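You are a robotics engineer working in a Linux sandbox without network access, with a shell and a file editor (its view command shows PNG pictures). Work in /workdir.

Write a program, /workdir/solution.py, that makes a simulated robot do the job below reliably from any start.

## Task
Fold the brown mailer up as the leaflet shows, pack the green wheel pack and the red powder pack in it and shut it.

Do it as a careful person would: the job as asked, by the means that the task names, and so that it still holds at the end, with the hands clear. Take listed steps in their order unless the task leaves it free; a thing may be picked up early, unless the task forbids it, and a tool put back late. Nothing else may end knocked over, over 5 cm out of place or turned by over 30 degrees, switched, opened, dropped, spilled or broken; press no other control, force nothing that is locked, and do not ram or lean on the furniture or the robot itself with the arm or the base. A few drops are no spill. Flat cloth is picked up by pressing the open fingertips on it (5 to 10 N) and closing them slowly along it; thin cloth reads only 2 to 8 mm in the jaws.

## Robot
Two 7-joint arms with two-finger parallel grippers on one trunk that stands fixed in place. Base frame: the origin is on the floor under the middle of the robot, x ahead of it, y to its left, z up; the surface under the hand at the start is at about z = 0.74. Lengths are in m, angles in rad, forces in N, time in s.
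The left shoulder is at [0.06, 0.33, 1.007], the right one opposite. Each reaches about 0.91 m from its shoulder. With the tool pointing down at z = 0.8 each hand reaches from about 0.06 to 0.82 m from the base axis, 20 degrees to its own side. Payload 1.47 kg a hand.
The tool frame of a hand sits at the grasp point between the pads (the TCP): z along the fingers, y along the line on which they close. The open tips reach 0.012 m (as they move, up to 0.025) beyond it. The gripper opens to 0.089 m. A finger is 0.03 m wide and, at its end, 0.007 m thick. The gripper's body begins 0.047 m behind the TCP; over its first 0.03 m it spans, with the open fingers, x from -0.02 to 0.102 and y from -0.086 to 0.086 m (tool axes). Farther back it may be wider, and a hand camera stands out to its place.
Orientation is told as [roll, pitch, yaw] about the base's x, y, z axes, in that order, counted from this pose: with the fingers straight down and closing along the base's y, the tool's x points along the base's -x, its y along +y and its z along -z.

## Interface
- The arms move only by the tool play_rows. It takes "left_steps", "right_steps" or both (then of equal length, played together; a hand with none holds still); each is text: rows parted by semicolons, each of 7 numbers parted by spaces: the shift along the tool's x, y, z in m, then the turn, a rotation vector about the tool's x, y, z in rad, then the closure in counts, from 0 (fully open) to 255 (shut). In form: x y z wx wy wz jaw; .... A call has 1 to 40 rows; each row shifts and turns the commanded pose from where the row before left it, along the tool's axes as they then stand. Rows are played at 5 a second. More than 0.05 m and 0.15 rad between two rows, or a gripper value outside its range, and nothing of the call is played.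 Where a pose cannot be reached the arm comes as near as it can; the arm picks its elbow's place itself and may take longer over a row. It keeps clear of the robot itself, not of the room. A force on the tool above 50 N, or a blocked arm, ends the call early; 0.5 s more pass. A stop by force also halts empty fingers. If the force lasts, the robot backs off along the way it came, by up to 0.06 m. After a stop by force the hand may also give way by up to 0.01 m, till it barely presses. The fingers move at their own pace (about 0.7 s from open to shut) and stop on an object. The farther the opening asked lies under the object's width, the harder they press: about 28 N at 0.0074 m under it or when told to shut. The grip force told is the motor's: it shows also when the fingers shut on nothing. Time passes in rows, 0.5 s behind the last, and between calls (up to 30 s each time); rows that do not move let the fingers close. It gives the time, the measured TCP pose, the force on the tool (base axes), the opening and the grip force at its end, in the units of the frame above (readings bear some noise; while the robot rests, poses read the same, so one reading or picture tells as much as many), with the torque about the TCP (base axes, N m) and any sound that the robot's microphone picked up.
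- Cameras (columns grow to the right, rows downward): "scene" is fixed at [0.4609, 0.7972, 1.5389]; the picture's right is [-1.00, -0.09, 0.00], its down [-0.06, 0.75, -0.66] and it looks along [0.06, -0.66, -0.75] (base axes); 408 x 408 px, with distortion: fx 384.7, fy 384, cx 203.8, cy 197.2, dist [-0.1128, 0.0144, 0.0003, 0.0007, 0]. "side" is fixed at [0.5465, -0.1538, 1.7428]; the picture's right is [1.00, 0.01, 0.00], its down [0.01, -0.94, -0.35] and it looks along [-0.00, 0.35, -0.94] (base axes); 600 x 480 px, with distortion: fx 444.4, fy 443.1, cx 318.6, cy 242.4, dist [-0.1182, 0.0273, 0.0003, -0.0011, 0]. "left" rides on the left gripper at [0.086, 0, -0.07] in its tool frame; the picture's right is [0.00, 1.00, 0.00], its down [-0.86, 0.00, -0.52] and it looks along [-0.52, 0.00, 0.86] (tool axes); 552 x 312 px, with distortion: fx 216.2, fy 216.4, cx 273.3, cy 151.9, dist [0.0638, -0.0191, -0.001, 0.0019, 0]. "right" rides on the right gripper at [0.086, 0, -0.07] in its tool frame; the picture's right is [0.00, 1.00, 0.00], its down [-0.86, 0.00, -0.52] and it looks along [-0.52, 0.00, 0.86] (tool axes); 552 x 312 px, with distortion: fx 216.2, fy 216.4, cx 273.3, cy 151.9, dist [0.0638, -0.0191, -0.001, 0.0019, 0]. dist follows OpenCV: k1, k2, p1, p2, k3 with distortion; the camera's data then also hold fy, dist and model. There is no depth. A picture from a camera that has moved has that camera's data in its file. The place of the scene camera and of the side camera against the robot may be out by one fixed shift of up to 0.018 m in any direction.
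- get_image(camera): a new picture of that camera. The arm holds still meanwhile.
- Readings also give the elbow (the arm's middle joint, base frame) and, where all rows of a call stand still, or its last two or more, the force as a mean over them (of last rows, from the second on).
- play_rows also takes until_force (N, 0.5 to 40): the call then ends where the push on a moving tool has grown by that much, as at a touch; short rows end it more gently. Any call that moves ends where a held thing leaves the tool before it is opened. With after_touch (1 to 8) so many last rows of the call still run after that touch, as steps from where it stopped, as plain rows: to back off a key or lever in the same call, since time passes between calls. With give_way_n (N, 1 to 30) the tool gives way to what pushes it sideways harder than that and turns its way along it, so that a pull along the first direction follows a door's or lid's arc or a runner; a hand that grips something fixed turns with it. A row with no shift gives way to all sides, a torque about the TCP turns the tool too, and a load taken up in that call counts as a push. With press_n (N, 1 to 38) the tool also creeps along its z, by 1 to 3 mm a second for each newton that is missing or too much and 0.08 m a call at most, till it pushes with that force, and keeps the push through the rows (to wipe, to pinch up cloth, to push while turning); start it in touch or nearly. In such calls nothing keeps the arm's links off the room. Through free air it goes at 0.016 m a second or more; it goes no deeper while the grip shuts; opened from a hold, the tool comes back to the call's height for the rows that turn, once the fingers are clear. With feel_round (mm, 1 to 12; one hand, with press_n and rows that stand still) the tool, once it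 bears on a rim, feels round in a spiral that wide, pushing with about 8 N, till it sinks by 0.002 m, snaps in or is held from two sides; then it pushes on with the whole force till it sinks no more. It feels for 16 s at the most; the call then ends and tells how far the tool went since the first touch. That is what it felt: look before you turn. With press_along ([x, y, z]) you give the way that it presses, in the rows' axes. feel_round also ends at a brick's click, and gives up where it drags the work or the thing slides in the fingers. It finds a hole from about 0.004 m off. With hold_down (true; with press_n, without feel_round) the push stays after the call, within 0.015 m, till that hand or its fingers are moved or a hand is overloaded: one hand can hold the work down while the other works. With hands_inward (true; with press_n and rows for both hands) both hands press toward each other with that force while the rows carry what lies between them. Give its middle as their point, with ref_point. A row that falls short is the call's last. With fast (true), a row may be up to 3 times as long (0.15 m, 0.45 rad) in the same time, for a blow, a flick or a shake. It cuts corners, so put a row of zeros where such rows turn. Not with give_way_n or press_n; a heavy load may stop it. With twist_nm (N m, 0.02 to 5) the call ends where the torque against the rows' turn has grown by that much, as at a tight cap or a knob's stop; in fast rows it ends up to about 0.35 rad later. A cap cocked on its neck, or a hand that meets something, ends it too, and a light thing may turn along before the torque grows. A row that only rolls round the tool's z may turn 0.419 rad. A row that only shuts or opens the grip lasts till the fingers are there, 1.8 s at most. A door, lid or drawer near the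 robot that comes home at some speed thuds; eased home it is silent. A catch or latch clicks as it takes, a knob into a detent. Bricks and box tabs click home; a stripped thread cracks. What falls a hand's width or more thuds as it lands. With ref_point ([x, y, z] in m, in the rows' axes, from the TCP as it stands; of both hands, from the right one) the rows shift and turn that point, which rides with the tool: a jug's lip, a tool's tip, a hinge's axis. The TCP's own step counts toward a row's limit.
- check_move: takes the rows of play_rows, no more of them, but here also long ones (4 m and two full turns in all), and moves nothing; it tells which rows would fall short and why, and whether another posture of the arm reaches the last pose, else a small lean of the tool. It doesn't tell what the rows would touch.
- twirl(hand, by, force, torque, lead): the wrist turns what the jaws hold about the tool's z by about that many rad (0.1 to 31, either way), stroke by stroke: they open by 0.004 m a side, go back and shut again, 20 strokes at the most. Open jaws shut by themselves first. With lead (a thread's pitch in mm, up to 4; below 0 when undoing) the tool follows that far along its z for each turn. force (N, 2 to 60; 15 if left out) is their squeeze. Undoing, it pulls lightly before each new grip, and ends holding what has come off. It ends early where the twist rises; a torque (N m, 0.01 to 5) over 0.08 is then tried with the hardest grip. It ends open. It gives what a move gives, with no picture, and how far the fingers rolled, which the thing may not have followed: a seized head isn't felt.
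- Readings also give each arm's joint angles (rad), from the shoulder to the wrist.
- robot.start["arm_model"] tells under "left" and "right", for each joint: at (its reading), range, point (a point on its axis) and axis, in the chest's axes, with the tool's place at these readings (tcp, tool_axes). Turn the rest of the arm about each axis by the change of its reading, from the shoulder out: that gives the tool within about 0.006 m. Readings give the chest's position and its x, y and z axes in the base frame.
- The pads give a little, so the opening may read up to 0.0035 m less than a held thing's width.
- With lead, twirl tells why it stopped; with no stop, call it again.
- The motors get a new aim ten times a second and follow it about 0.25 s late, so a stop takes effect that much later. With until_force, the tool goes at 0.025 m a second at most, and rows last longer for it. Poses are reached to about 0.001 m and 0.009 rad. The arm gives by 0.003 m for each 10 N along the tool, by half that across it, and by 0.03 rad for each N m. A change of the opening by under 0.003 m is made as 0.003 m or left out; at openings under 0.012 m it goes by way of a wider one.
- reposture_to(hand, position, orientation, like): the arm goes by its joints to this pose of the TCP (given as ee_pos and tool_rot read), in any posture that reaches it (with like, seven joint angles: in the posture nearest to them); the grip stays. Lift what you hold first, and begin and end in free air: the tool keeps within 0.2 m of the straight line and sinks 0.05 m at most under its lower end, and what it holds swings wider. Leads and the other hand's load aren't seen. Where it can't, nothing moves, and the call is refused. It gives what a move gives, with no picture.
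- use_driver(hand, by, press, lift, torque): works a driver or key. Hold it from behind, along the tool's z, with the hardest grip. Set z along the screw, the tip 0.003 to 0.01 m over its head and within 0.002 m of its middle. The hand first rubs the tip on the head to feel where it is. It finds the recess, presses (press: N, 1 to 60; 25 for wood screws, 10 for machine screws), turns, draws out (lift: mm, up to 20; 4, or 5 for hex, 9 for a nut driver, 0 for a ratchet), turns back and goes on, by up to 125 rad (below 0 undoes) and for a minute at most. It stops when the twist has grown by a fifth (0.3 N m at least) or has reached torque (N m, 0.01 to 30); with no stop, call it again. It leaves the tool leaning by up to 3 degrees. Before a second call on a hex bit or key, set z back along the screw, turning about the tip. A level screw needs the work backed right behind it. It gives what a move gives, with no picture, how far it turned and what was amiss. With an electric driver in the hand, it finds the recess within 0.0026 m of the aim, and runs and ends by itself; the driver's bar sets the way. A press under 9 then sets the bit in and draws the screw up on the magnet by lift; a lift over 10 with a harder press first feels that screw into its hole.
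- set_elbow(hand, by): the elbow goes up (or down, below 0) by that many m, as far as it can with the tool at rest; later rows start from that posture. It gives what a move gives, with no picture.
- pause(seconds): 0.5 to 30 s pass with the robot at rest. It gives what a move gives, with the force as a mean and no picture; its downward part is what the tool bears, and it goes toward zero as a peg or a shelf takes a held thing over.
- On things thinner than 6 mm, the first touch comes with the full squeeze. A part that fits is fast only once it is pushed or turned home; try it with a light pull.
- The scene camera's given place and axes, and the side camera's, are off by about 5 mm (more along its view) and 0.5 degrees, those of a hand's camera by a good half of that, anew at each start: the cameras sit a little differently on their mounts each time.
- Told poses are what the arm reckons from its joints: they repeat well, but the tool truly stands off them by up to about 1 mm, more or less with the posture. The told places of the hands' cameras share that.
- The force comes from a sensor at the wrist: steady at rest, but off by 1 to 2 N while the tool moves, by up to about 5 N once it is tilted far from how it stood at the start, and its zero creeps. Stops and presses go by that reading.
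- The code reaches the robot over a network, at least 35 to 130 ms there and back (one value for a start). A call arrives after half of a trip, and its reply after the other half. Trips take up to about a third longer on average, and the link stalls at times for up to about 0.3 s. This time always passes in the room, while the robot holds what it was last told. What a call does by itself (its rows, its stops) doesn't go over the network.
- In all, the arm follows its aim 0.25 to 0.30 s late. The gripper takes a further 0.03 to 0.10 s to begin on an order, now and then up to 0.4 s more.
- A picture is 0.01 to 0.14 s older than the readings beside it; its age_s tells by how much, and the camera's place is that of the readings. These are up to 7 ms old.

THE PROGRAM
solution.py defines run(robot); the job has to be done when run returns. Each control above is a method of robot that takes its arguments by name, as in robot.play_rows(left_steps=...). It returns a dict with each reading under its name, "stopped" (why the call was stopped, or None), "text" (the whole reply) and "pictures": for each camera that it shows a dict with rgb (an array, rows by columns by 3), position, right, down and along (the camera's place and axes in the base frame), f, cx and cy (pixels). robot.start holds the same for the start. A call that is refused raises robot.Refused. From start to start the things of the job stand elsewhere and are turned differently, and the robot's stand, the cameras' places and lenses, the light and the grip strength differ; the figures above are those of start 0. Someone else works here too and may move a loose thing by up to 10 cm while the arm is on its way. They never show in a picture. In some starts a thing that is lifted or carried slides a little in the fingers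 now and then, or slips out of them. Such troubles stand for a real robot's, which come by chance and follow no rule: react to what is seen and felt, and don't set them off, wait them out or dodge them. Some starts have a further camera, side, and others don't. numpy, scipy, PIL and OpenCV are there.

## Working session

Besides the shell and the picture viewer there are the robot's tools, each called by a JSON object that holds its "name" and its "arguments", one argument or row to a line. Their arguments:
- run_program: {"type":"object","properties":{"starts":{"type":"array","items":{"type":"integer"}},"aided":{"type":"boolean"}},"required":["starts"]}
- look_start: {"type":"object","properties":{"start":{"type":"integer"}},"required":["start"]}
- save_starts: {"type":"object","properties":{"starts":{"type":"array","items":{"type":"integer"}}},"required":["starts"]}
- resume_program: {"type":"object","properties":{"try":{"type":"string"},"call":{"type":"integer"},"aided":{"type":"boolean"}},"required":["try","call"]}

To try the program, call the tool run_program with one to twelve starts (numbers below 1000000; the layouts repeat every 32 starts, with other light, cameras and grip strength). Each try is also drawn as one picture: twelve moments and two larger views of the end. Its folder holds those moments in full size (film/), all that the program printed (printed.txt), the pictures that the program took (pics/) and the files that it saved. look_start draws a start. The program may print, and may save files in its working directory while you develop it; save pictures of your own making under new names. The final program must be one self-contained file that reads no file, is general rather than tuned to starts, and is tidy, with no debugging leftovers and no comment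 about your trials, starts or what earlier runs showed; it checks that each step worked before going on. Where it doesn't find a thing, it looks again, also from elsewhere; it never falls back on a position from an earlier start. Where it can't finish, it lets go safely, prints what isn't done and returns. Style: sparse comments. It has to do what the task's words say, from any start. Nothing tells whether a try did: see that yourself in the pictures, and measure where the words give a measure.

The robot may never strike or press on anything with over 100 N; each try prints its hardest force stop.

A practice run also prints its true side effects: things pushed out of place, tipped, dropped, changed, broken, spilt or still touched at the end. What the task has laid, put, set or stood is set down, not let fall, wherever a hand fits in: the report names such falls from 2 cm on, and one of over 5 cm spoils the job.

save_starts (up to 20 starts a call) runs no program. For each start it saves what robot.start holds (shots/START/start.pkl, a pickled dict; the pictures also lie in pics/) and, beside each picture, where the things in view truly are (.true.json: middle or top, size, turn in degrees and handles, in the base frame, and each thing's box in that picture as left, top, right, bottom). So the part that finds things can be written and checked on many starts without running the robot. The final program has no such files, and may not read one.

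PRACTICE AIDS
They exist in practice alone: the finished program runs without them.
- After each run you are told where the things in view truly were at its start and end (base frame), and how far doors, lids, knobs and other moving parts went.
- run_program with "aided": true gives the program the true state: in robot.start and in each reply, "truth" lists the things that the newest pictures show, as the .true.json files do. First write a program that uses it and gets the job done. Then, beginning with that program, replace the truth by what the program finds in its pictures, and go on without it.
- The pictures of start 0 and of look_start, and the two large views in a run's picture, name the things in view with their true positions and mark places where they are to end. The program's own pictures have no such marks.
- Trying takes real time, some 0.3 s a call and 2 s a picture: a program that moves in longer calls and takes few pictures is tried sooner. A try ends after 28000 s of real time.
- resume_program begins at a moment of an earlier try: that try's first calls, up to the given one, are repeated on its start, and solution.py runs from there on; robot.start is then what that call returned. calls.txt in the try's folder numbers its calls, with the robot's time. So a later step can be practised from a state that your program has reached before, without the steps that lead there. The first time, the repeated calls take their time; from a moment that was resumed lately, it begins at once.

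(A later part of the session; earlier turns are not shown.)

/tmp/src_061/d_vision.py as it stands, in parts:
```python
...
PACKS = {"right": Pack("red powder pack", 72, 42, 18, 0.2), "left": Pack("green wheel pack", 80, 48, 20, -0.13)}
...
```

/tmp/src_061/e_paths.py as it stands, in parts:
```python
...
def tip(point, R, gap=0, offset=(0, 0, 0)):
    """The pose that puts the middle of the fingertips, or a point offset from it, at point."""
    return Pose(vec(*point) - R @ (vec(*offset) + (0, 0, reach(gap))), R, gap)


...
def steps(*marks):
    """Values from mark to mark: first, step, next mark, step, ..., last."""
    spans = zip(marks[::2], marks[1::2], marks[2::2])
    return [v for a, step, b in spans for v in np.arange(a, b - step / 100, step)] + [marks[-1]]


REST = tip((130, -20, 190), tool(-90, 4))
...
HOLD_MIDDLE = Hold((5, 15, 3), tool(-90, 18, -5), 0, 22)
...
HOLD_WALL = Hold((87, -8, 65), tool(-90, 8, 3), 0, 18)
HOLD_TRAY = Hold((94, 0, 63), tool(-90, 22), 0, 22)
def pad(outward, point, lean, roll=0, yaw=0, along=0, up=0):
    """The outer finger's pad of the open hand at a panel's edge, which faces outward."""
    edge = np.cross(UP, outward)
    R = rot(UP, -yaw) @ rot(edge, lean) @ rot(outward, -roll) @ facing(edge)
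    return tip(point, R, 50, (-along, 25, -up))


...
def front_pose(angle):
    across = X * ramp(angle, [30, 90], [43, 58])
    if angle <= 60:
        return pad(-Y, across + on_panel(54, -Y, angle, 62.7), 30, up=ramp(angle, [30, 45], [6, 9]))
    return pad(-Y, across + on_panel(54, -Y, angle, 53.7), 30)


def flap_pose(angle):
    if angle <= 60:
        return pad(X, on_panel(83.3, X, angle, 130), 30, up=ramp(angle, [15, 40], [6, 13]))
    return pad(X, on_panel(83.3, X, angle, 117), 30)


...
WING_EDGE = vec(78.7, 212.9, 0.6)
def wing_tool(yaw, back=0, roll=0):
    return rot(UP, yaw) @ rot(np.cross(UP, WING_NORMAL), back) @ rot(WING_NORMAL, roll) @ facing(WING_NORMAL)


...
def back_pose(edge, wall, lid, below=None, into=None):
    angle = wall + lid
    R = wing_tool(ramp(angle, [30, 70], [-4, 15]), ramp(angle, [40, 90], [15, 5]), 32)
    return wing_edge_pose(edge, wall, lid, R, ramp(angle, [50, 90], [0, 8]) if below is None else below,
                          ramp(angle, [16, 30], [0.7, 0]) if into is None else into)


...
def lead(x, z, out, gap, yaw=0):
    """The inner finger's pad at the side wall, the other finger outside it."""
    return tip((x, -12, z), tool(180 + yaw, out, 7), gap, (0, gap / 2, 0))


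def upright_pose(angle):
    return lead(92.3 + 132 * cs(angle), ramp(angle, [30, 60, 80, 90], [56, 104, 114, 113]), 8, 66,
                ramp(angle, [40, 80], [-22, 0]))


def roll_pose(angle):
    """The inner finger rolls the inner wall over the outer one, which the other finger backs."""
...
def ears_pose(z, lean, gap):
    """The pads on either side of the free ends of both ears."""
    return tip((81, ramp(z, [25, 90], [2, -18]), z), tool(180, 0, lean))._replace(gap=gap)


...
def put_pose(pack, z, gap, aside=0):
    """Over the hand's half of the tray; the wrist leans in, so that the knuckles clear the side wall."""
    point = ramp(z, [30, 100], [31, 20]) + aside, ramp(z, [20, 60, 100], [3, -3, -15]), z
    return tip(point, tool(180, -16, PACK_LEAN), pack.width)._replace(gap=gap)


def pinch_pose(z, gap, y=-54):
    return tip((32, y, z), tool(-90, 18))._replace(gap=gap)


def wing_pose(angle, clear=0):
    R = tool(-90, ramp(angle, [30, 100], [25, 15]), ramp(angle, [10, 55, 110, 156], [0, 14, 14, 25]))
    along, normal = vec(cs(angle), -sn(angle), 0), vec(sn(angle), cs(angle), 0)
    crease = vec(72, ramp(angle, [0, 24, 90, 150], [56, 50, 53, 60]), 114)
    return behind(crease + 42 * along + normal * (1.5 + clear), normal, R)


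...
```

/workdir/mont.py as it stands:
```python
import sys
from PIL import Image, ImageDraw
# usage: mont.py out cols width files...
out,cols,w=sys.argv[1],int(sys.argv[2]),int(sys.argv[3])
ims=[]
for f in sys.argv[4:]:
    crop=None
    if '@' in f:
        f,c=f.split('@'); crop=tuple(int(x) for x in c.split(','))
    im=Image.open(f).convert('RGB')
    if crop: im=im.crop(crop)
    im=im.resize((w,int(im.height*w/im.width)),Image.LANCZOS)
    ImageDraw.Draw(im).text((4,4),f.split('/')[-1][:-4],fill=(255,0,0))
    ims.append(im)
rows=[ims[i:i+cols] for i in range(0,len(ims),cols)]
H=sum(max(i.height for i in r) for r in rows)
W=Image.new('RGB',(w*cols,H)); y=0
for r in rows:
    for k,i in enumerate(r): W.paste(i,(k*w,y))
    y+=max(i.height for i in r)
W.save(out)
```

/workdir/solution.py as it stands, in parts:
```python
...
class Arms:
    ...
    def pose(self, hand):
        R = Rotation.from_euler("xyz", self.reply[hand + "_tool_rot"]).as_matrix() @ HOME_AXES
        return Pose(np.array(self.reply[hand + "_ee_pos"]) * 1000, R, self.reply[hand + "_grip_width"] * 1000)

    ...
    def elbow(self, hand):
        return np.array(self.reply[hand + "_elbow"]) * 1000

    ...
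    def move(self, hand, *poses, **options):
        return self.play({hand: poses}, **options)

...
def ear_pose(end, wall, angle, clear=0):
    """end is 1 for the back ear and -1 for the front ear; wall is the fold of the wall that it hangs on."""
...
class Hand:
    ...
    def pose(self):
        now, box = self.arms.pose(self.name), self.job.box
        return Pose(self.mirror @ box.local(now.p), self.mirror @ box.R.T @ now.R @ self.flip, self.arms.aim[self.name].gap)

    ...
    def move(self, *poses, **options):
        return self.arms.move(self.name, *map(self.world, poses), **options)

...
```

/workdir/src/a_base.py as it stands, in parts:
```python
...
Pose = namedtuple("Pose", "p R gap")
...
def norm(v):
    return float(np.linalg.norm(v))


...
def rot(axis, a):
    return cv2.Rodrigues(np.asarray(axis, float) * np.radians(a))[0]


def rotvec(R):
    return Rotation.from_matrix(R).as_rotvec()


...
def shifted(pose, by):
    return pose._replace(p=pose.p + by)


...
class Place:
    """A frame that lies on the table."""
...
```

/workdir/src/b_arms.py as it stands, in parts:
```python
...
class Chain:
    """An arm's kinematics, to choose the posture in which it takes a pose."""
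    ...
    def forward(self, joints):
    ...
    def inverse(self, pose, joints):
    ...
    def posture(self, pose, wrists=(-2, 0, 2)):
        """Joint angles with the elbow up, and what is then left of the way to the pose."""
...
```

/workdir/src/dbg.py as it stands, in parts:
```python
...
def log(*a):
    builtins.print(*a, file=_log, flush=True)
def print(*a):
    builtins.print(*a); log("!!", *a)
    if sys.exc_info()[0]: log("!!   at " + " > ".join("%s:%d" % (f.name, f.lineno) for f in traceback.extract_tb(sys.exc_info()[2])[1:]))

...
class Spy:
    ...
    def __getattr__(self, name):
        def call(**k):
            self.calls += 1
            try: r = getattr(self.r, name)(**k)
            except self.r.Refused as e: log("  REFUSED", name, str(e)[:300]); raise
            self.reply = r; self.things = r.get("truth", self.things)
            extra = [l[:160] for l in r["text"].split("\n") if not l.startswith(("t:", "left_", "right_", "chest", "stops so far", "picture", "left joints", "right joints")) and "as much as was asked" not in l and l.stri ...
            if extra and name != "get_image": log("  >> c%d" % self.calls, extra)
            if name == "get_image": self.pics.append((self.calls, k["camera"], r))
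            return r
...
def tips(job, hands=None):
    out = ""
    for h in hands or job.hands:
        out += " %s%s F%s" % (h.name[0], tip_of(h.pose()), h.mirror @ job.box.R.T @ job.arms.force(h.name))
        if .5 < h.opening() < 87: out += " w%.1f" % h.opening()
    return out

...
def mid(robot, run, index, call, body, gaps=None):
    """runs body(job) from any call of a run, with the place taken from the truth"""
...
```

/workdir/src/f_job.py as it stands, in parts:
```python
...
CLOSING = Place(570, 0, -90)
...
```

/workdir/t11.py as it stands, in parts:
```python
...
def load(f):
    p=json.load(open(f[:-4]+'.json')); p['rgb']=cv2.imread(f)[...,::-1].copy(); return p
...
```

```bash
cd /workdir; sed -n '/== 5 /,/== 6 /p' runs/062_start2/log.txt | cut -c1-200; sed -n '/== 8 /,$p' runs/062_start2/log.txt | cut -c1-220 | head -30; grep -E '^ (S|P) ' runs/062_start2/log.txt | cut -c1-200
```

```text
== 5 fold the right back ear c144 t330 g[-392.9  133.3   10. ] y-51 r[306.3  83.4   9. ] y31
   . c145 t333 n2 l[130.  -19.5 189.9] F[0.1 0.5 0.2] r[132.9 -22.3 176.8] F[ 0.1 -0.5 -0.2] | e(-0.8 -0.5 0.4) B70 lfe85 lbe82
   . c147 t337 n2 l[34.9 -0.1 14.1] F[ 0.3  1.  -1.1] r[132.4 -22.3 177.9] F[-0.  -0.2 -0.2] | e(-0.6 -0.6 0.3) F76 B71 lfe85 lbe82
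   . c148 t339 n1 STOP l[34.5  1.   4.4] F[ 0.1  0.1 -0.1] r[132.5 -22.3 177.9] F[ 0.1 -0.2 -0.1] | e(-0.6 -0.5 0.4) F76 B71 lfe85 lbe82
   . c149 t341 n7 l[33.6  1.7  3.9] F[ 3.9 -4.9 19.6] r[132.4 -22.7 178.1] F[ 0.1 -0.3 -0.2] | e(-1.2 -1.5 0.4) F76 B71 lfe85 lbe82
   . c150 t342 n4 l[33.6  1.8  3.9] F[ 3.3 -3.2 20. ] r[132.4 -22.7 178.1] F[-0.  -0.2 -0.1] | e(-1.2 -1.5 0.4) F76 B71 lfe85 lbe82
   . c151 t344 n4 l[33.6  1.7  3.9] F[ 2.3 -1.2 20.1] r[132.4 -22.7 178.1] F[ 0.1 -0.1 -0.2] | e(-1.2 -1.5 0.4) F76 B71 lfe85 lbe82
   . c152 t345 n4 l[33.6  1.7  3.9] F[ 0.8 -0.2 19.4] r[132.5 -22.6 178. ] F[ 0.1 -0.1 -0.1] | e(-1.2 -1.5 0.4) F76 B71 lfe85 lbe82
 L17 c153 t345 r ag0.81/115 at(487 -2 -86) e(-1.2 -0.5 0.4) | F77/76 B70/71
   . c155 t354 n27 l[33.6  0.8  3.9] F[ 0.6 -0.2 19.3] r[64.  32.2 17.7] F[ 0.6 -1.1  0.7] | e(-1.2 -0.6 0.4) F76 B72 lfe85 lbe82 rbe143
  >> c157 ['the right forearm leant on something, up to 46 N', 'hardest press of base, trunk or arm so far: 33 N', 'stopped in row 6 (right hand): the arm was blocked (forearm on something outside); t
   . c157 t367 n6 STOP l[33.6  0.8  4.4] F[ 0.6 -0.1  2.5] r[84.5 35.8 28.1] F[ 0.7 -1.   1.1] | e(-0.4 -0.6 -0.0) F76 B70 lfe85 lbe82 rbe110
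!! Could not fold the right back ear: the arm was stopped (stopped in row 6 (right hand): the arm was blocked (forearm on something outside); the commanded pose is now the measured one).
!!   at fold_ear:1106 > move:796 > move:213 > play2:1528 > play:207
  >> c158 ['hardest press of base, trunk or arm so far: 33 N']
   . c158 t369 n1 l[33.3  1.   4.4] F[0.8 0.8 2.8] r[ 84.5  35.9 169.3] F[ 0.5 -0.2  0.6] | e(-0.8 -0.9 -0.0) F76 B70 lfe85 lbe82 rbe84
  >> c159 ['hardest press of base, trunk or arm so far: 33 N']
   . c159 t371 n2 l[33.3  1.   4.4] F[0.6 0.9 2.4] r[130.5 -20.  190.9] F[ 0.1 -0.   0. ] | e(-0.8 -0.8 -0.0) F76 B70 lfe85 lbe82 rbe84
  >> c160 ['hardest press of base, trunk or arm so far: 33 N']
   . c160 t372 n1 l[ 34.1   1.2 169.2] F[-0.2  0.9 -0.7] r[130.3 -19.8 190.7] F[ 0.2 -0.  -0.1] | e(-0.9 -0.8 -0.1) F76 B70 lfe85 lbe82 rbe84
  >> c161 ['hardest press of base, trunk or arm so far: 33 N']
   . c161 t374 n2 l[130.2 -20.1 189.4] F[ 0.1  0.3 -0.6] r[130.3 -20.  190.7] F[ 0.3 -0.  -0.1] | e(-0.9 -0.8 -0.1) B70 lfe85 lbe82 rbe84
  >> c162 ['hardest press of base, trunk or arm so far: 33 N']
   . c162 t374 n1 l[129.6 -19.7 189.9] F[ 0.3  0.7 -0.2] r[130.1 -20.  189.6] F[ 0.1 -0.1  0. ] | e(-0.9 -0.8 -0.1) B70 lfe85 lbe82 rbe84
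 L18 c164 t374 lr ag0.82/255 at(488 -2 -86) e(-0.9 -0.6 0.2) | F77 B69/70 rbe0/84
  >> c165 ['hardest press of base, trunk or arm so far: 33 N']
  >> c166 ['hardest press of base, trunk or arm so far: 33 N']
   . c166 t377 n2 l[34.7  0.6 14.8] F[-0.3  0.7  0.2] r[129.7 -20.8 189.8] F[ 0.2 -0.1 -0.1] | e(-0.9 -0.7 0.3) F76 B70 lfe85 lbe82 rbe84
  >> c167 ['hardest press of base, trunk or arm so far: 33 N']
   . c167 t380 n1 STOP l[34.7  1.   4.4] F[ 0.3  0.4 -0.2] r[129.7 -20.8 189.7] F[ 0.1 -0.1  0.1] | e(-0.9 -0.8 0.3) F76 B70 lfe85 lbe82 rbe84
  >> c168 ['hardest press of base, trunk or arm so far: 33 N']
   . c168 t382 n7 l[34.4  1.4  3.6] F[ 5.4 -5.5 19.9] r[129.7 -21.1 190. ] F[ 0.1 -0.   0. ] | e(-0.9 -1.5 0.2) F76 B70 lfe85 lbe82 rbe84
  >> c169 ['hardest press of base, trunk or arm so far: 33 N']
   . c169 t383 n4 l[34.3  1.5  3.6] F[ 3.  -3.1 19.5] r[129.7 -21.1 189.9] F[0.1 0.1 0. ] | e(-0.9 -1.5 0.2) F76 B70 lfe85 lbe82 rbe84
  >> c170 ['hardest press of base, trunk or arm so far: 33 N']
   . c170 t384 n4 l[34.4  1.5  3.6] F[ 2.1 -2.5 20.4] r[129.7 -21.1 189.9] F[ 0.1 -0.  -0.1] | e(-1.1 -1.4 0.2) F76 B70 lfe85 lbe82 rbe84
  >> c171 ['hardest press of base, trunk or arm so far: 33 N']
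   . c171 t386 n4 l[34.4  1.6  3.7] F[ 0.5 -1.5 19.5] r[129.7 -21.1 189.9] F[ 0.1 -0.   0. ] | e(-1.1 -1.4 0.2) F76 B70 lfe85 lbe82 rbe84
 L19 c172 t386 r ag0.78/111 at(488 -3 -86) e(-0.1 -1.1 0.4) | F77/76 B69/70 rbe0/84
  >> c173 ['hardest press of base, trunk or arm so far: 33 N']
  >> c174 ['hardest press of base, trunk or arm so far: 33 N']
   . c174 t396 n27 l[35.3  1.3  3.7] F[ 0.6 -1.7 19.6] r[64.5 32.7 17.7] F[ 1.  -1.1  0.7] | e(-0.1 -1.2 0.4) F76 B68 lfe85 lbe82 rbe140
  >> c175 ['hardest press of base, trunk or arm so far: 33 N']
  >> c176 ['the right forearm leant on something, up to 37 N', 'hardest press of base, trunk or arm so far: 33 N', 'stopped in row 6 (right hand): the arm was blocked (forearm on something outside); t
   . c176 t409 n6 STOP l[35.7  0.9  4.4] F[ 2.1 -1.6  5.9] r[95.2 33.2 26.7] F[ 1.2 -0.5  1.2] | e(0.5 -1.1 0.5) F76 B67 lfe85 lbe82 rbe89
!! Could not fold the right back ear: the arm was stopped (stopped in row 6 (right hand): the arm was blocked (forearm on something outside); the commanded pose is now the measured one).
!!   at fold_ear:1106 > move:796 > move:213 > play2:1528 > play:207
  >> c177 ['the right forearm leant on something, up to 12 N', 'hardest press of base, trunk or arm so far: 33 N']
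   . c177 t411 n1 l[35.2  1.3  4.4] F[ 0.5 -0.2  2.5] r[ 96.5  34.1 170.1] F[ 0.8 -0.6  1. ] | e(-0.0 -1.6 0.2) F76 B67 lfe85 lbe82 rbe84
  >> c178 ['hardest press of base, trunk or arm so far: 33 N']
   . c178 t413 n2 l[35.2  1.4  4.4] F[0.5 0.1 2.8] r[130.7 -19.5 189.9] F[ 0.2 -0.1 -0.3] | e(-0.0 -1.6 0.2) F76 B67 lfe85 lbe82 rbe84
  >> c179 ['hardest press of base, trunk or arm so far: 33 N']
   . c179 t414 n1 l[ 35.8   0.9 168.8] F[-0.4  1.1 -1.3] r[130.5 -19.5 189.9] F[ 0.3 -0.  -0.1] | e(-0.1 -1.6 0.1) F76 B67 lfe85 lbe82 rbe84
  >> c180 ['hardest press of base, trunk or arm so far: 33 N']
   . c180 t416 n2 l[130.  -20.4 189.3] F[-0.1  0.3 -0.7] r[130.5 -19.6 189.9] F[ 0.2 -0.1 -0.1] | e(-0.1 -1.6 0.3) B67 lfe85 lbe82 rbe84
  >> c181 ['hardest press of base, trunk or arm so far: 33 N']
   . c181 t417 n1 l[129.9 -20.1 190.4] F[-0.1  0.7 -1.1] r[129.5 -20.1 189.8] F[ 0.3 -0.1 -0.1] | e(-0.1 -1.6 0.3) B67 lfe85 lbe82 rbe84
 L20 c183 t417 lr ag0.87/281 at(489 -2 -86) e(-1.5 -0.9 0.2) | F77 B67/67 rbe0/84
  >> c184 ['hardest press of base, trunk or arm so far: 33 N']
  >> c185 ['hardest press of base, trunk or arm so far: 33 N']
   . c185 t420 n2 l[34.9 -0.3 14.1] F[-0.   0.3 -1. ] r[130.6 -20.8 189.7] F[ 0.2 -0.1 -0.2] | e(-1.4 -0.9 0.1) F76 B67 lfe85 lbe82 rbe84
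  >> c186 ['hardest press of base, trunk or arm so far: 33 N']
   . c186 t422 n1 STOP l[34.7  0.2  4.5] F[0.1 0.3 0. ] r[130.6 -20.8 189.8] F[ 0.2 -0.1  0. ] | e(-1.4 -1.0 0.2) F76 B67 lfe85 lbe82 rbe84
  >> c187 ['hardest press of base, trunk or arm so far: 33 N']
   . c187 t424 n7 l[34.2  0.9  4. ] F[ 4.6 -6.3 19.3] r[130.6 -21.2 190. ] F[ 0.1 -0.1  0. ] | e(-1.5 -1.3 0.3) F76 B67 lfe85 lbe82 rbe84
  >> c188 ['hardest press of base, trunk or arm so far: 33 N']
   . c188 t426 n4 l[34.1  1.   4.1] F[ 2.4 -4.  18.6] r[130.6 -21.1 189.9] F[ 0.1 -0.1  0. ] | e(-1.5 -1.3 0.3) F76 B67 lfe85 lbe82 rbe84
  >> c189 ['hardest press of base, trunk or arm so far: 33 N']
   . c189 t427 n4 l[34.1  1.   4. ] F[ 3.1 -3.2 19.9] r[130.6 -21.2 190. ] F[ 0.3 -0.   0. ] | e(-1.5 -1.3 0.3) F76 B67 lfe85 lbe82 rbe84
  >> c190 ['hardest press of base, trunk or arm so far: 33 N']
   . c190 t428 n4 l[34.1  1.   4.1] F[ 0.6 -0.1 19.4] r[130.6 -21.1 189.9] F[ 0.2 -0.  -0.1] | e(-1.5 -1.3 0.3) F76 B67 lfe85 lbe82 rbe84
 L21 c191 t428 r ag0.77/113 at(489 -3 -85) e(-0.4 -1.2 0.6) | F77/76 B67/67 rbe0/84
  >> c192 ['hardest press of base, trunk or arm so far: 33 N']
  >> c193 ['hardest press of base, trunk or arm so far: 33 N']
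   . c193 t438 n27 l[35.2  1.   4.1] F[ 0.8  0.4 19.3] r[64.2 33.8 18. ] F[ 0.6 -1.   0.7] | e(-0.5 -1.3 0.5) F76 B66 lfe85 lbe82 rbe141
  >> c194 ['hardest press of base, trunk or arm so far: 33 N']
  >> c195 ['the right forearm leant on something, up to 57 N', 'hardest press of base, trunk or arm so far: 33 N', 'stopped in row 6 (right hand): the arm was blocked (forearm on something outside); t
   . c195 t451 n6 STOP l[36.2  0.8  4.6] F[ 2.8 -2.1  6. ] r[95.3 34.5 27.6] F[ 1.1 -0.6  1.5] | e(0.5 -1.2 0.4) F76 B66 lfe85 lbe82 rbe89
!! Could not fold the right back ear: the arm was stopped (stopped in row 6 (right hand): the arm was blocked (forearm on something outside); the commanded pose is now the measured one).
!!   at fold_ear:1106 > move:796 > move:213 > play2:1528 > play:207
  >> c196 ['the right forearm leant on something, up to 14 N', 'hardest press of base, trunk or arm so far: 33 N']
   . c196 t453 n1 l[35.1  1.2  4.5] F[-0.5  0.6  1.2] r[ 95.7  34.9 169.1] F[-0.3 -0.8  0.9] | e(0.6 -1.5 0.4) F76 B66 lfe85 lbe82 rbe84
  >> c197 ['hardest press of base, trunk or arm so far: 33 N']
   . c197 t454 n2 l[35.1  1.2  4.4] F[-0.1 -0.   2.6] r[130.7 -20.2 189.8] F[-0.2 -0.2 -0.3] | e(0.6 -1.6 0.3) F76 B66 lfe85 lbe82 rbe84
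  >> c198 ['hardest press of base, trunk or arm so far: 33 N']
   . c198 t456 n1 l[ 35.1   0.5 168.8] F[-0.5  1.  -1.6] r[130.8 -20.  189.9] F[ 0.3 -0.1 -0.1] | e(0.5 -1.6 0.2) F76 B66 lfe85 lbe82 rbe84
  >> c199 ['hardest press of base, trunk or arm so far: 33 N']
   . c199 t458 n2 l[129.5 -20.4 189.3] F[-0.2  0.1 -0.8] r[130.7 -19.9 189.8] F[ 0.3 -0.1  0. ] | e(0.5 -1.6 0.2) B66 lfe85 lbe82 rbe84
  >> c200 ['hardest press of base, trunk or arm so far: 33 N']
   . c200 t459 n1 l[129.8 -19.5 189.6] F[ 0.1  0.3 -0.8] r[130.4 -20.  189.8] F[ 0.2 -0.3 -0.1] | e(0.5 -1.6 0.2) B66 lfe85 lbe82 rbe84
 L22 c202 t459 lr ag0.88/298 at(490 -1 -85) e(-1.1 -0.7 0.2) | F77 B65/66 rbe0/84
  >> c203 ['hardest press of base, trunk or arm so far: 33 N']
  >> c204 ['hardest press of base, trunk or arm so far: 33 N']
   . c204 t464 n2 l[35.3  0.4 13.7] F[ 0.   0.7 -0.7] r[132.  -21.1 190. ] F[ 0.2 -0.2 -0.2] | e(-1.0 -0.7 0.3) F76 B66 lfe85 lbe82 rbe84
  >> c205 ['hardest press of base, trunk or arm so far: 33 N']
   . c205 t466 n1 STOP l[34.8  0.6  4.6] F[-0.2  0.5  0.5] r[131.9 -21.1 190. ] F[ 0.2 -0.1 -0.3] | e(-1.1 -0.9 0.3) F76 B66 lfe85 lbe82 rbe84
  >> c206 ['hardest press of base, trunk or arm so far: 33 N']
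   . c206 t468 n7 l[34.3  1.4  3.7] F[ 5.2 -6.  19.9] r[131.8 -21.5 190.2] F[ 0.2 -0.1 -0.2] | e(-1.3 -1.5 0.3) F76 B66 lfe85 lbe82 rbe84
  >> c207 ['hardest press of base, trunk or arm so far: 33 N']
   . c207 t469 n4 l[34.3  1.5  3.7] F[ 3.  -3.8 19.4] r[131.8 -21.4 190.2] F[ 0.2 -0.1 -0.3] | e(-1.4 -1.5 0.3) F76 B66 lfe85 lbe82 rbe84
  >> c208 ['hardest press of base, trunk or arm so far: 33 N']
   . c208 t470 n4 l[34.2  1.5  3.7] F[ 1.9 -2.9 20.3] r[131.8 -21.4 190.2] F[ 0.2 -0.2 -0.2] | e(-1.5 -1.5 0.3) F76 B66 lfe85 lbe82 rbe84
  >> c209 ['hardest press of base, trunk or arm so far: 33 N']
   . c209 t472 n4 l[34.2  1.5  3.8] F[ 0.9 -0.8 19. ] r[131.9 -21.4 190.1] F[ 0.2 -0.2 -0.2] | e(-1.6 -1.7 0.2) F76 B66 lfe85 lbe82 rbe84
 L23 c210 t472 r ag0.77/117 at(489 -2 -85) e(-0.6 -2.1 0.6) | F78/76 B65/66 rbe0/84
  >> c211 ['hardest press of base, trunk or arm so far: 33 N']
  >> c212 ['hardest press of base, trunk or arm so far: 33 N']
   . c212 t481 n27 l[35.2  2.2  3.8] F[ 1.3 -1.6 21.1] r[64.1 32.7 17.9] F[ 1.1 -0.9  0.9] | e(-0.5 -2.1 0.6) F76 B66 lfe85 lbe82 rbe140
  >> c213 ['hardest press of base, trunk or arm so far: 33 N']
  >> c214 ['hardest press of base, trunk or arm so far: 33 N']
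   . c214 t493 n6 l[35.2  2.2  3.8] F[ 1.5 -1.2 21.3] r[103.   36.7  26.2] F[ 0.4 -0.6  1. ] | e(-0.5 -2.1 0.6) F76 B66 lfe85 lbe82 rbe84
  >> c215 ['hardest press of base, trunk or arm so far: 33 N']
   . c215 t494 n1 l[35.2  2.2  3.8] F[ 1.  -1.5 20.8] r[153.7  35.6  85.7] F[ 0.6 -0.6  0.8] | e(-0.5 -2.1 0.6) F76 B66 lfe85 lbe82 rbe84
  >> c216 ['hardest press of base, trunk or arm so far: 33 N']
   . c216 t497 n2 l[35.2  2.2  3.8] F[ 0.7 -1.  20.3] r[129.9 -20.1 190.7] F[ 0.2 -0.1 -0.2] | e(-0.6 -2.1 0.6) F76 B66 lfe85 lbe82 rbe84
 L24 c217 t497 r ag0.84/138 at(491 -0 -85) e(-2.1 -0.1 0.1) | F77/76 B65/66 rbe80/84
== 6 fold the right front ear c217 t497 g[-390.   132.2   10. ] y-52 r[308.7  75.7   9. ] y30
== 8 roll the right side c236 t550 g[-389.9  131.1   10. ] y-51 r[308.9  75.5   9. ] y31
  >> c237 ['hardest press of base, trunk or arm so far: 33 N']
   . c237 t552 n2 l[132.9 -23.6 177.4] F[-0.7  0.1 -0.6] r[131.7 -19.9 189.9] F[ 0.4 -0.2 -0.3] | e(-2.0 0.5 0.1) lfe84 lbe82 rfe86 rbe84 ro40
 L29 c239 t552 lr ag0.89/298 at(490 -1 -85) e(-1.4 -0.8 0.4) | F76 B65
  >> c240 ['hardest press of base, trunk or arm so far: 33 N']
   . c240 t554 n1 l[271.3 -22.  162.3] F[-0.7 -0.4 -1.2] r[131.  -19.1 189.8] F[ 0.4 -0.2 -0.4] | e(-1.2 -0.6 0.3) F76 B66 rfe86 rbe84 ro40
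  >> c241 ['hardest press of base, trunk or arm so far: 33 N']
  >> c242 ['hardest press of base, trunk or arm so far: 33 N']
   . c242 t561 n3 l[80.4  2.1 22.2] F[-0.7  0.1 -0.9] w29.9 r[130.9 -19.3 189.7] F[ 0.4  0.1 -0.3] | e(-1.3 -0.4 0.4) F76 B66 lfe84 lbe82 rfe86
  >> c243 ['hardest press of base, trunk or arm so far: 33 N']
   . c243 t563 n4 l[80.9  1.5 23.1] F[-0.7  0.7  0.7] w3.3 r[130.9 -19.2 189.9] F[ 0.4 -0.  -0.2] | e(-1.6 0.6 1.3) F76 B66 lfe87 lbe86 rfe86
  >> c244 ['hardest press of base, trunk or arm so far: 33 N']
   . c244 t566 n10 l[79.1  2.  12.9] F[-0.5 -2.5 11.1] w3.3 r[130.8 -19.6 190. ] F[ 0.2 -0.  -0.3] | e(-2.3 -1.4 1.3) F84 B79 lfe89 lbe88 rfe86
 L30 c245 t566 r ag0.91/115 at(492 -1 -87) e(-2.1 0.2 -0.0) | F84/84 B79/79
  >> c246 ['hardest press of base, trunk or arm so far: 33 N']
   . c246 t566 n1 l[79.  -1.3 12.7] F[-0.4 -3.5 12.9] w3.3 r[131.1 -18.1 190. ] F[ 0.4 -0.2 -0.3] | e(-2.1 0.2 -0.0) F84 B79 lfe89 lbe89 rfe86
 L31 c247 t566 r ag0.90/114 at(492 -1 -87) e(-2.2 0.2 0.0) | F85/84 B79/79 lfe85/89
  >> c248 ['hardest press of base, trunk or arm so far: 33 N']
   . c248 t569 n1 l[78.8 -0.8 12.2] F[-0.7 -2.9 11.6] w3.3 r[269.5 -20.9 170.1] F[ 0.3 -0.1 -0.3] | e(-2.2 0.2 0.0) F85 B80 lfe89 lbe89 rfe86 rbe84
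  >> c249 ['hardest press of base, trunk or arm so far: 33 N']
  >> c250 ['hardest press of base, trunk or arm so far: 33 N']
   . c250 t579 n17 l[79.1 -0.6 11.6] F[-0.8 -1.4  9.5] w3.5 r[124.5 -11.7 108.2] F[ 1.  -0.4  0.1] w66.0 | e(-2.3 1.3 1.2) F86 B81 lfe89 lbe88 rfe89 ro89 rt5 ri4
  >> c251 ['hardest press of base, trunk or arm so far: 33 N']
   . c251 t587 n36 l[79.5 -0.5 10.9] F[-0.5 -0.7  8.2] w3.3 r[ 80.5 -11.5  12.9] F[ 0.7  1.1 -0.2] w11.2 | e(-1.5 0.1 0.6) F86 B81 lfe89 lbe88 rfe90 rbe90 ro90 rt62 ri116
  >> c252 ['hardest press of base, trunk or arm so far: 33 N']
   . c252 t588 n3 l[79.4 -0.6 10.9] F[-0.7 -0.8  8.6] w3.3 r[ 81.1 -11.5  13.1] F[ 0.6  2.4 -0.3] w10.3 | e(-1.5 0.1 0.6) F86 B82 lfe89 lbe88 rfe90 rbe90 ro90 rt62 ri118
  >> c253 ['hardest press of base, trunk or arm so far: 33 N']
   . c253 t589 n3 l[79.5 -0.6 10.9] F[-0.8 -0.7  8.3] w3.3 r[ 81.6 -11.8  13.5] F[ 2.3  1.6 -0.3] w9.2 | e(-1.3 0.1 0.5) F86 B82 lfe89 lbe88 rfe90 rbe90 ro90 rt63 ri116
  >> c254 ['hardest press of base, trunk or arm so far: 33 N']
   . c254 t590 n3 l[79.5 -0.5 10.8] F[-0.7 -0.8  7.8] w3.3 r[ 80.3 -12.4  13.8] F[-0.3 -0.2 -0.1] w36.3 | e(-1.3 0.1 0.4) F86 B82 lfe89 lbe88 rfe89 rbe89 ro89 rt57 ri108
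 P c13 g e(-5 2 0) s472 true(592 399 750 y-137 t0)
 P c5 r e(2 3 1) s684 true(566 -211 749 y-56 t0)
 P c14 r e(1 -1 1) s622 true(566 -211 749 y-56 t0)
 S c14 0.98/208 0.79/201 0.78/185 0.80/208 0.88/215 0.91/192 0.77/150 0.66/110 | e(0.6 1.2 0.3)  | g[283.9 156.2  10. ] y174 r[-194.6 -223.1    9. ] y-105
 P c20 r e(3 3 0) s629 true(566 -211 749 y-56 t0)
 P c23 r e(-1 1 1) s2296 true(566 -211 749 y-56 t0)
```

```bash
cd /workdir; cat x.sh; sed -i 's/"stops so far", /"stops so far", "hardest press", /' src/dbg.py; sed -i 's/        if .5 < h.opening() < 87: out += " w%.1f" % h.opening()/&\n        if h.name == "right": out += " E%d" % job.arms.elbow("right")[1]/' src/dbg.py; cat > exp/x20.py <<'EOF'
def run(robot):
    def body(job):
        h = job.right
        def show(tag): log(tag, "elbow", job.arms.elbow("right"), np.array(job.arms.reply["right_joint angles"]) * 57.3, "wrist", job.arms.pose("right").p - 300 * job.arms.pose("right").R[:, 2])
        show("at144"); job.robot.get_image(camera="scene")
        for a in (134, 122, 110, 98, 86, 74):
            try: h.move(ear_pose(1, 72, a))
            except Trouble as e: log(e); job.robot.get_image(camera="scene"); break
            finally: show(a)
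    mid(robot, "062_start2", 5, 155, body)
EOF
cat src/[a-g]_*.py src/dbg.py exp/x20.py > solution.py; python3 -c "import solution"
```

```text
#!/bin/bash
# x.sh file : src + dbg + experiment file (defines run)
cd /workdir; cat src/[a-g]_*.py src/dbg.py $1 > solution.py; python3 -c "import solution"
```

{"name": "resume_program", "arguments": {
  "try": "062_start2",
  "call": 155,
  "aided": true
}}

```text
start 2: the program ran to its end; ended at 361 s after 8 calls; force stops 0; side effects: ml box is still touched; ml box right back ear is still touched; picture: runs/063_start2/film.png
truly, at the start (base frame, m): brown mailer middle [0.525, 0.081, 0.741], turned 49.0 degrees; green wheel pack middle [0.592, 0.399, 0.75], turned -137.0 degrees; brown mailer inside top [0.522, 0.084, 0.743], turned 49.0 degrees; red powder pack middle [0.566, -0.211, 0.749], turned -56.0 degrees; brown mailer left inner wall middle [0.404, -0.058, 0.741], turned to 0.0 degrees (shut 90.0, open 0.0); brown mailer left wall top middle [0.426, -0.032, 0.741], turned to 0.0 degrees (shut 90.0, open 0.0); brown mailer left front ear middle [0.52, -0.053, 0.741], turned to -0.0 degrees (shut 90.0, open 0.0); brown mailer left outer wall middle [0.449, -0.006, 0.741], turned to -0.0 degrees (shut 90.0, open 0.0); brown mailer left back ear middle [0.393, 0.058, 0.741], turned to 0.0 degrees (shut 90.0, open 0.0); brown mailer front wall middle [0.589, 0.025, 0.741], turned to 0.0 degrees (shut 90.0, open 0.0); brown mailer lid middle [0.397, 0.193, 0.741], turned to -0.0 degrees (shut 90.0, open 0.0); brown mailer right lid wing middle [0.46, 0.264, 0.741], turned to 0.0 degrees (shut 90.0, open 0.0); brown mailer back wall middle [0.461, 0.137, 0.741], turned to -0.0 degrees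 (shut 90.0, open 0.0); brown mailer tuck flap middle [0.337, 0.245, 0.741], turned to -0.0 degrees (shut 90.0, open 0.0); brown mailer right back ear middle [0.53, 0.214, 0.741], turned to 0.0 degrees (shut 90.0, open 0.0); brown mailer left lid wing middle [0.335, 0.121, 0.741], turned to 0.0 degrees (shut 90.0, open 0.0)
truly, at the end (base frame, m): brown mailer middle [0.488, -0.003, 0.741], turned -86.0 degrees; green wheel pack middle [0.592, 0.399, 0.75], turned -137.0 degrees; brown mailer inside top [0.492, -0.003, 0.743], turned -86.0 degrees; red powder pack middle [0.591, -0.302, 0.749], turned -55.0 degrees; brown mailer right back ear middle [0.536, -0.08, 0.778], turned to 91.0 degrees (shut 90.0, open 0.0); brown mailer right outer wall middle [0.496, -0.118, 0.742], turned to 0.2 degrees (shut 90.0, open 0.0); brown mailer left front ear middle [0.445, 0.076, 0.776], turned to 84.7 degrees (shut 90.0, open 0.0); brown mailer left back ear middle [0.526, 0.083, 0.778], turned to 82.1 degrees (shut 90.0, open 0.0); brown mailer right wall top middle [0.498, -0.153, 0.742], turned to -0.0 degrees (shut 90.0, open 0.0); brown mailer front wall middle [0.427, -0.007, 0.772], turned to 76.5 degrees (shut 90.0, open 0.0); brown mailer back wall middle [0.554, 0.001, 0.771], turned to 68.1 degrees (shut 90.0, open 0.0); brown mailer left outer wall middle [0.481, 0.112, 0.742], turned to 0.1 degrees (shut 90.0, open 0.0); brown mailer right front ear middle [0.434, -0.111, 0.771], turned to -0.0 degrees (shut 90.0, open 0.0); brown mailer right inner wall middle [0.5, -0.187, 0.742], turned to -0.0 degrees (shut 90.0, open 0.0); brown mailer right lid wing middle [0.59, -0.092, 0.849], turned to 1.4 degrees (shut 90.0, open 0.0); brown mailer left wall top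 middle [0.478, 0.146, 0.742], turned to -0.4 degrees (shut 90.0, open 0.0)
truly, parts that move: brown mailer left inner wall turns from 90 (shut) to 0 (open) degrees: 0 at the start, 0 to 0.6 on the way, 0.4 at the end; brown mailer left wall top turns from 90 (shut) to 0 (open) degrees: 0 at the start, -2.3 to 0 on the way, -0.4 at the end; brown mailer left front ear turns from 90 (shut) to 0 (open) degrees: -0 at the start, -0 to 142.9 on the way, 84.7 at the end; brown mailer left outer wall turns from 90 (shut) to 0 (open) degrees: -0 at the start, -0.1 to 0.1 on the way, 0.1 at the end; brown mailer left back ear turns from 90 (shut) to 0 (open) degrees: 0 at the start, -1.5 to 138.8 on the way, 82.1 at the end; brown mailer front wall turns from 90 (shut) to 0 (open) degrees: 0 at the start, -0.1 to 132.6 on the way, 76.5 at the end; brown mailer lid turns from 90 (shut) to 0 (open) degrees: -0 at the start, -0.1 to 10.2 on the way, 0.9 at the end; brown mailer right lid wing turns from 90 (shut) to 0 (open) degrees: 0 at the start, -1 to 2.5 on the way, 1.4 at the end
```

```bash
cd /workdir; grep -v '^   \. ' runs/063_start2/log.txt | cut -c1-200; ls runs/063_start2/pics/; python3 mont.py v/m.png 2 700 $(ls runs/063_start2/pics/*_scene.png | tail -2)
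```

```text
== 5 experiment c144 t330 g[-392.9  133.3   10. ] y-51 r[306.3  83.4   9. ] y31
at144 elbow [ 220.9 -290.  1253.9] [  4.7  24.9  31.  130.2  73.6  -2.7  37.6] wrist [ 419.5 -188.6 1037.8]
134 elbow [ 233.8 -312.1 1246.9] [ -5.7  28.1  43.  129.9  80.   -9.5  28.3] wrist [ 409.  -192.4 1036.6]
122 elbow [ 255.  -354.9 1231. ] [-20.5  35.2  58.6 133.5  70.4 -19.5  31.2] wrist [ 397.8 -200.7 1034.5]
110 elbow [ 261.9 -378.1 1219.9] [-26.5  39.1  64.  136.5  63.4 -24.5  34.2] wrist [ 389.1 -208.4 1031.3]
98 elbow [ 264.  -396.1 1213.9] [-31.1  41.2  66.6 138.2  58.9 -25.6  35.1] wrist [ 388.2 -222.2 1029. ]
86 elbow [ 262.  -431.1 1200.9] [-39.1  45.1  69.6 139.7  52.7 -22.5  33.9] wrist [ 398.6 -254.  1019.1]
  >> c162 ['the right forearm leant on something, up to 113 N', 'stopped in row 1 (right hand): the arm was blocked (forearm on something outside); the commanded pose is now the measured one']
the arm was stopped (stopped in row 1 (right hand): the arm was blocked (forearm on something outside); the commanded pose is now the measured one)
74 elbow [ 258.9 -438.  1200.9] [-41.   45.1  70.  139.4  51.2 -19.   32.8] wrist [ 406.5 -263.3 1018.3]
== END c163 t361 done | e(0.1 -0.1 -0.1) F76 B68 lfe85 lbe82 rbe91 g[-394.9  129.1   10. ] y-51 r[304.6  84.    9. ] y31
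189_scene.json
189_scene.png
196_scene.json
196_scene.png
```

View /workdir/v/m.png

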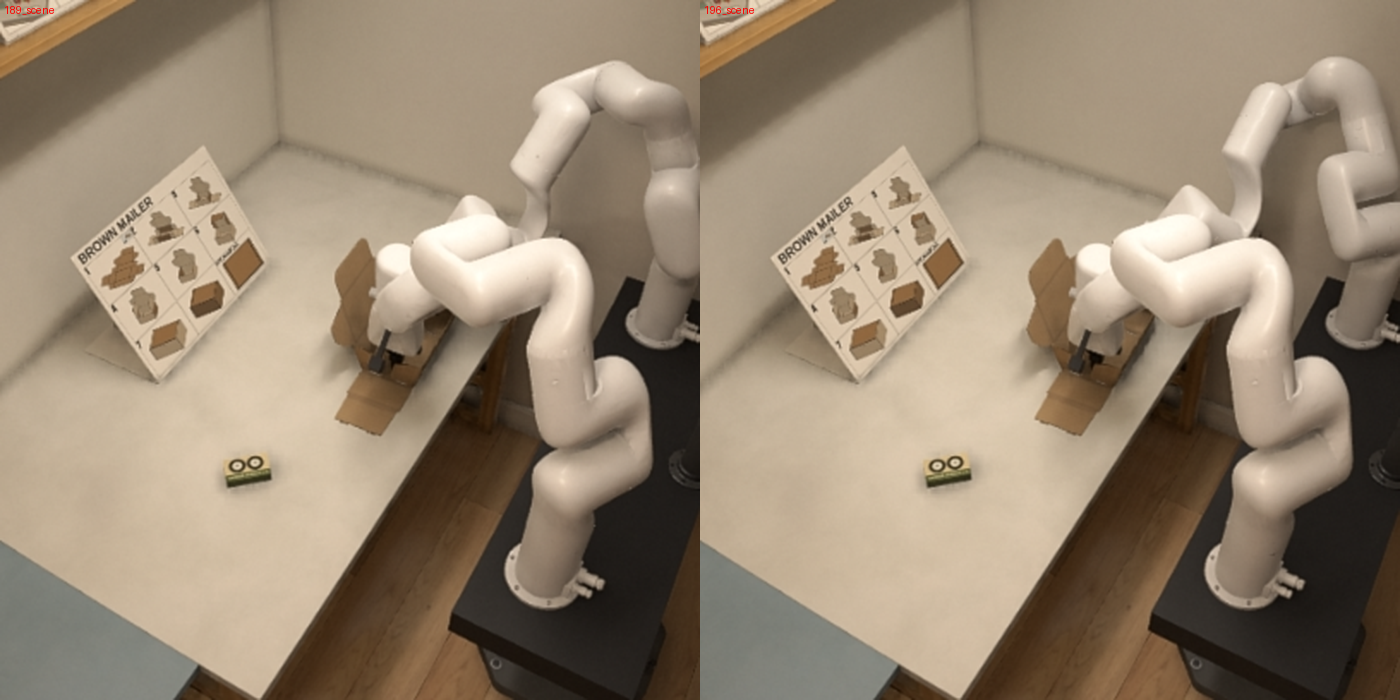

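```bash
cd /workdir; cat > ak.py <<'EOF'
# offline arm model
import pickle
from collections import defaultdict
for f in ('a_base','b_arms','c_model','d_vision','e_paths','f_job'): exec(open(f'/workdir/src/{f}.py').read())
np.set_printoptions(precision=0,suppress=True,linewidth=200)
S=pickle.load(open('/workdir/runs/062_start2/job0.pkl','rb'))['start']
C=Chain(S,'right')
def world(p,box): return Pose(box.o+box.R@p.p,box.R@p.R,p.gap)
def dense(poses,n=4):
    out=[]
    for a,b in zip(poses,poses[1:]):
        t=np.degrees(rotvec(a.R.T@b.R)); m=max(n,int(norm(b.p-a.p)/10),int(norm(t)/2))
        out.append([Pose(a.p+(b.p-a.p)*i/m,a.R@rot(t,i/m),b.gap) for i in range(1,m+1)])
    return out
def follow(q,poses,box):
    res=[]
    for seg in dense([world(p,box) for p in poses]):
        for p in seg: q,e=C.inverse(p,q)
        res.append(q)
    return res
def elbow(q): return C.forward(q)[2][3]
if __name__=='__main__':
    box=Place(487,-2,-86); start=ear_pose(1,72,0,14)
    P=[shifted(start,(60,0,110)),shifted(start,(60,0,60)),start]+[ear_pose(1,72,a) for a in list(steps(0,6,144))+list(steps(134,-12,74))]
    q,_=C.posture(world(P[0],box)); print(np.degrees(q),elbow(q))
    for k,q in enumerate(follow(q,P,box)):
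        if k%3==0 or k>25: print(k,np.degrees(q),elbow(q))
EOF
python3 ak.py
```

```text
[  2.  20.   0. 109.  42.  59.  63.] [ 211. -325. 1264.]
0 [  2.  25.   1. 111.  44.  54.  59.] [ 233. -324. 1250.]
3 [  6.  30.   5. 114.  50.  44.  57.] [ 249. -306. 1236.]
6 [  4.  25.   9. 123.  60.  35.  44.] [ 230. -309. 1251.]
9 [  2.  22.  15. 129.  81.  26.  20.] [ 215. -311. 1260.]
12 [  1.  21.  18. 131. 102.  23.  -2.] [ 210. -310. 1264.]
15 [  5.  20.  19. 131. 107.  16.  -4.] [ 204. -300. 1266.]
18 [ 12.  21.  19. 129. 118.   5.  -9.] [ 203. -283. 1264.]
21 [ 11.  22.  23. 127. 115.  -1.  -4.] [ 210. -280. 1260.]
24 [  1.  26.  36. 128.  92.  -5.  18.] [ 225. -296. 1253.]
26 [  8.  24.  28. 130.  75.  -2.  37.] [ 218. -284. 1255.]
27 [  1.  26.  36. 129.  87.  -5.  23.] [ 225. -297. 1253.]
28 [  6.  24.  30. 126. 108.  -3.   2.] [ 218. -288. 1256.]
29 [ 12.  22.  22. 127. 118.   0.  -7.] [ 208. -280. 1260.]
30 [ 12.  21.  19. 128. 120.   4. -11.] [ 204. -282. 1263.]
31 [  6.  20.  21. 131. 112.  10.  -6.] [ 204. -296. 1266.]
32 [  2.  20.  21. 132. 106.  17.  -4.] [ 206. -306. 1265.]
```

```bash
cd /workdir; cat > t16.py <<'EOF'
from ak import *
def start_q(pose,box,j3,wrists=(-2,0,2)):
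    q,_=C.posture(world(pose,box),wrists)
    for _ in range(30):
        q=q.copy(); q[2]+=np.clip(np.radians(j3)-q[2],-.1,.1); q,e=C.inverse(world(pose,box),q)
    return q
def report(name,P,box,j3=0,wrists=(-2,0,2)):
    q=start_q(P[0],box,j3,wrists); Q=np.degrees([q]+follow(q,P,box)); E=np.array([elbow(np.radians(q)) for q in Q])
    print('%-14s j3=%3d  minJ6 %4.0f  J5 %4.0f..%4.0f J3 %4.0f..%4.0f elbow y %4.0f..%4.0f'%(name,j3,Q[:,5].min(),Q[:,4].min(),Q[:,4].max(),Q[:,2].min(),Q[:,2].max(),E[:,1].min(),E[:,1].max()))
if __name__=='__main__':
    box=Place(484,0,-88)
    for end in (1,-1):
        start=ear_pose(end,74,0,14); P=[shifted(start,(60,0,110)),shifted(start,(60,0,60)),start]+[ear_pose(end,74,a) for a in list(steps(0,6,144))+list(steps(134,-12,74))]
        for j3 in (0,-30,30,60) if end>0 else (0,): report('ear%d'%end,P,box,j3)
    report('front',[pad(-Y,(40,-125,110),6),pad(-Y,(28,-117,0),6)]+[front_pose(a) for a in list(steps(30,3,135))+list(steps(130,-10,70))]+[pad(-Y,(58,-88,100),15),REST],box)
    report('back',[tip((130,180,120),wing_tool(10))]+[back_pose(WING_EDGE,a,14,8,0) for a in list(steps(8,4,128))+list(steps(128,-8,56))],box)
    report('flap',[pad(X,(225,0,130),6),pad(X,(214,-14,0),6)]+[flap_pose(a) for a in steps(15,3,93)]+[pad(X,(250,0,150),10),REST],box)
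    report('roll',[lead(225,150,8,66,-22),lead(225,56,8,66,-22)]+[upright_pose(a) for a in steps(30,4,90)]+[roll_pose(a) for a in steps(5,5,180)],box,0,(-2.5,))
    report('pinch ears',[shifted(ears_pose(150,21,0),140*X),ears_pose(90,21,0),ears_pose(20,21,0),ears_pose(6,9,0)],box,0,(-2.5,))
    pk=PACKS['right']; report('put',[put_pose(pk,100,0,260),put_pose(pk,105,0),put_pose(pk,16,0)],box,0,(-2.5,))
    st=wing_pose(0,14); report('wing',[REST,shifted(st,(90,-50,50)),shifted(st,(60,0,30)),st]+[wing_pose(a) for a in list(steps(0,6,156))+list(steps(146,-12,74))],box)
    report('pinch',[REST,shifted(pinch_pose(100,24,-85),(110,0,40)),pinch_pose(100,24,-85),pinch_pose(48,0)],box)
    for n,h in (('mid',HOLD_MIDDLE),('wall',HOLD_WALL),('tray',HOLD_TRAY)): report('hold '+n,[tip((h.point[0]/2+45,h.point[1],150),h.R),tip(h.point,h.R)],CLOSING if n=='tray' else box)
EOF
python3 t16.py
```

```text
ear1           j3=  0  minJ6  -15  J5   43.. 129 J3    0..  48 elbow y -325..-270
ear1           j3=-30  minJ6    8  J5   52.. 119 J3  -30..  -8 elbow y -283..-229
ear1           j3= 30  minJ6  -40  J5   32..  85 J3   30..  77 elbow y -486..-365
ear1           j3= 60  minJ6  -21  J5    3..  30 J3   38..  61 elbow y -465..-315
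ear-1          j3=  0  minJ6   24  J5   25..  42 J3   -0..   6 elbow y -334..-270
front          j3=  0  minJ6    2  J5  -40..  -6 J3  -79..   0 elbow y -425..-202
back           j3=  0  minJ6   41  J5    0..  49 J3    0..  24 elbow y -322..-258
flap           j3=  0  minJ6   27  J5    6..  46 J3    0..  21 elbow y -327..-295
roll           j3=  0  minJ6   22  J5  -18..  18 J3    0..  11 elbow y -330..-245
pinch ears     j3=  0  minJ6   14  J5  -53.. -12 J3    0..  21 elbow y -340..-276
put            j3=  0  minJ6   33  J5  -40.. -33 J3    0..  15 elbow y -325..-226
wing           j3=  0  minJ6    5  J5    4..  40 J3  -12..   0 elbow y -323..-280
pinch          j3=  0  minJ6   28  J5    4..  32 J3   -5..   3 elbow y -343..-272
hold mid       j3=  0  minJ6   35  J5   23..  29 J3    0..   4 elbow y -284..-239
hold wall      j3=  0  minJ6   33  J5    8..  11 J3    0..   1 elbow y -302..-280
hold tray      j3=  0  minJ6   41  J5   27..  32 J3    0..   2 elbow y -291..-281
```

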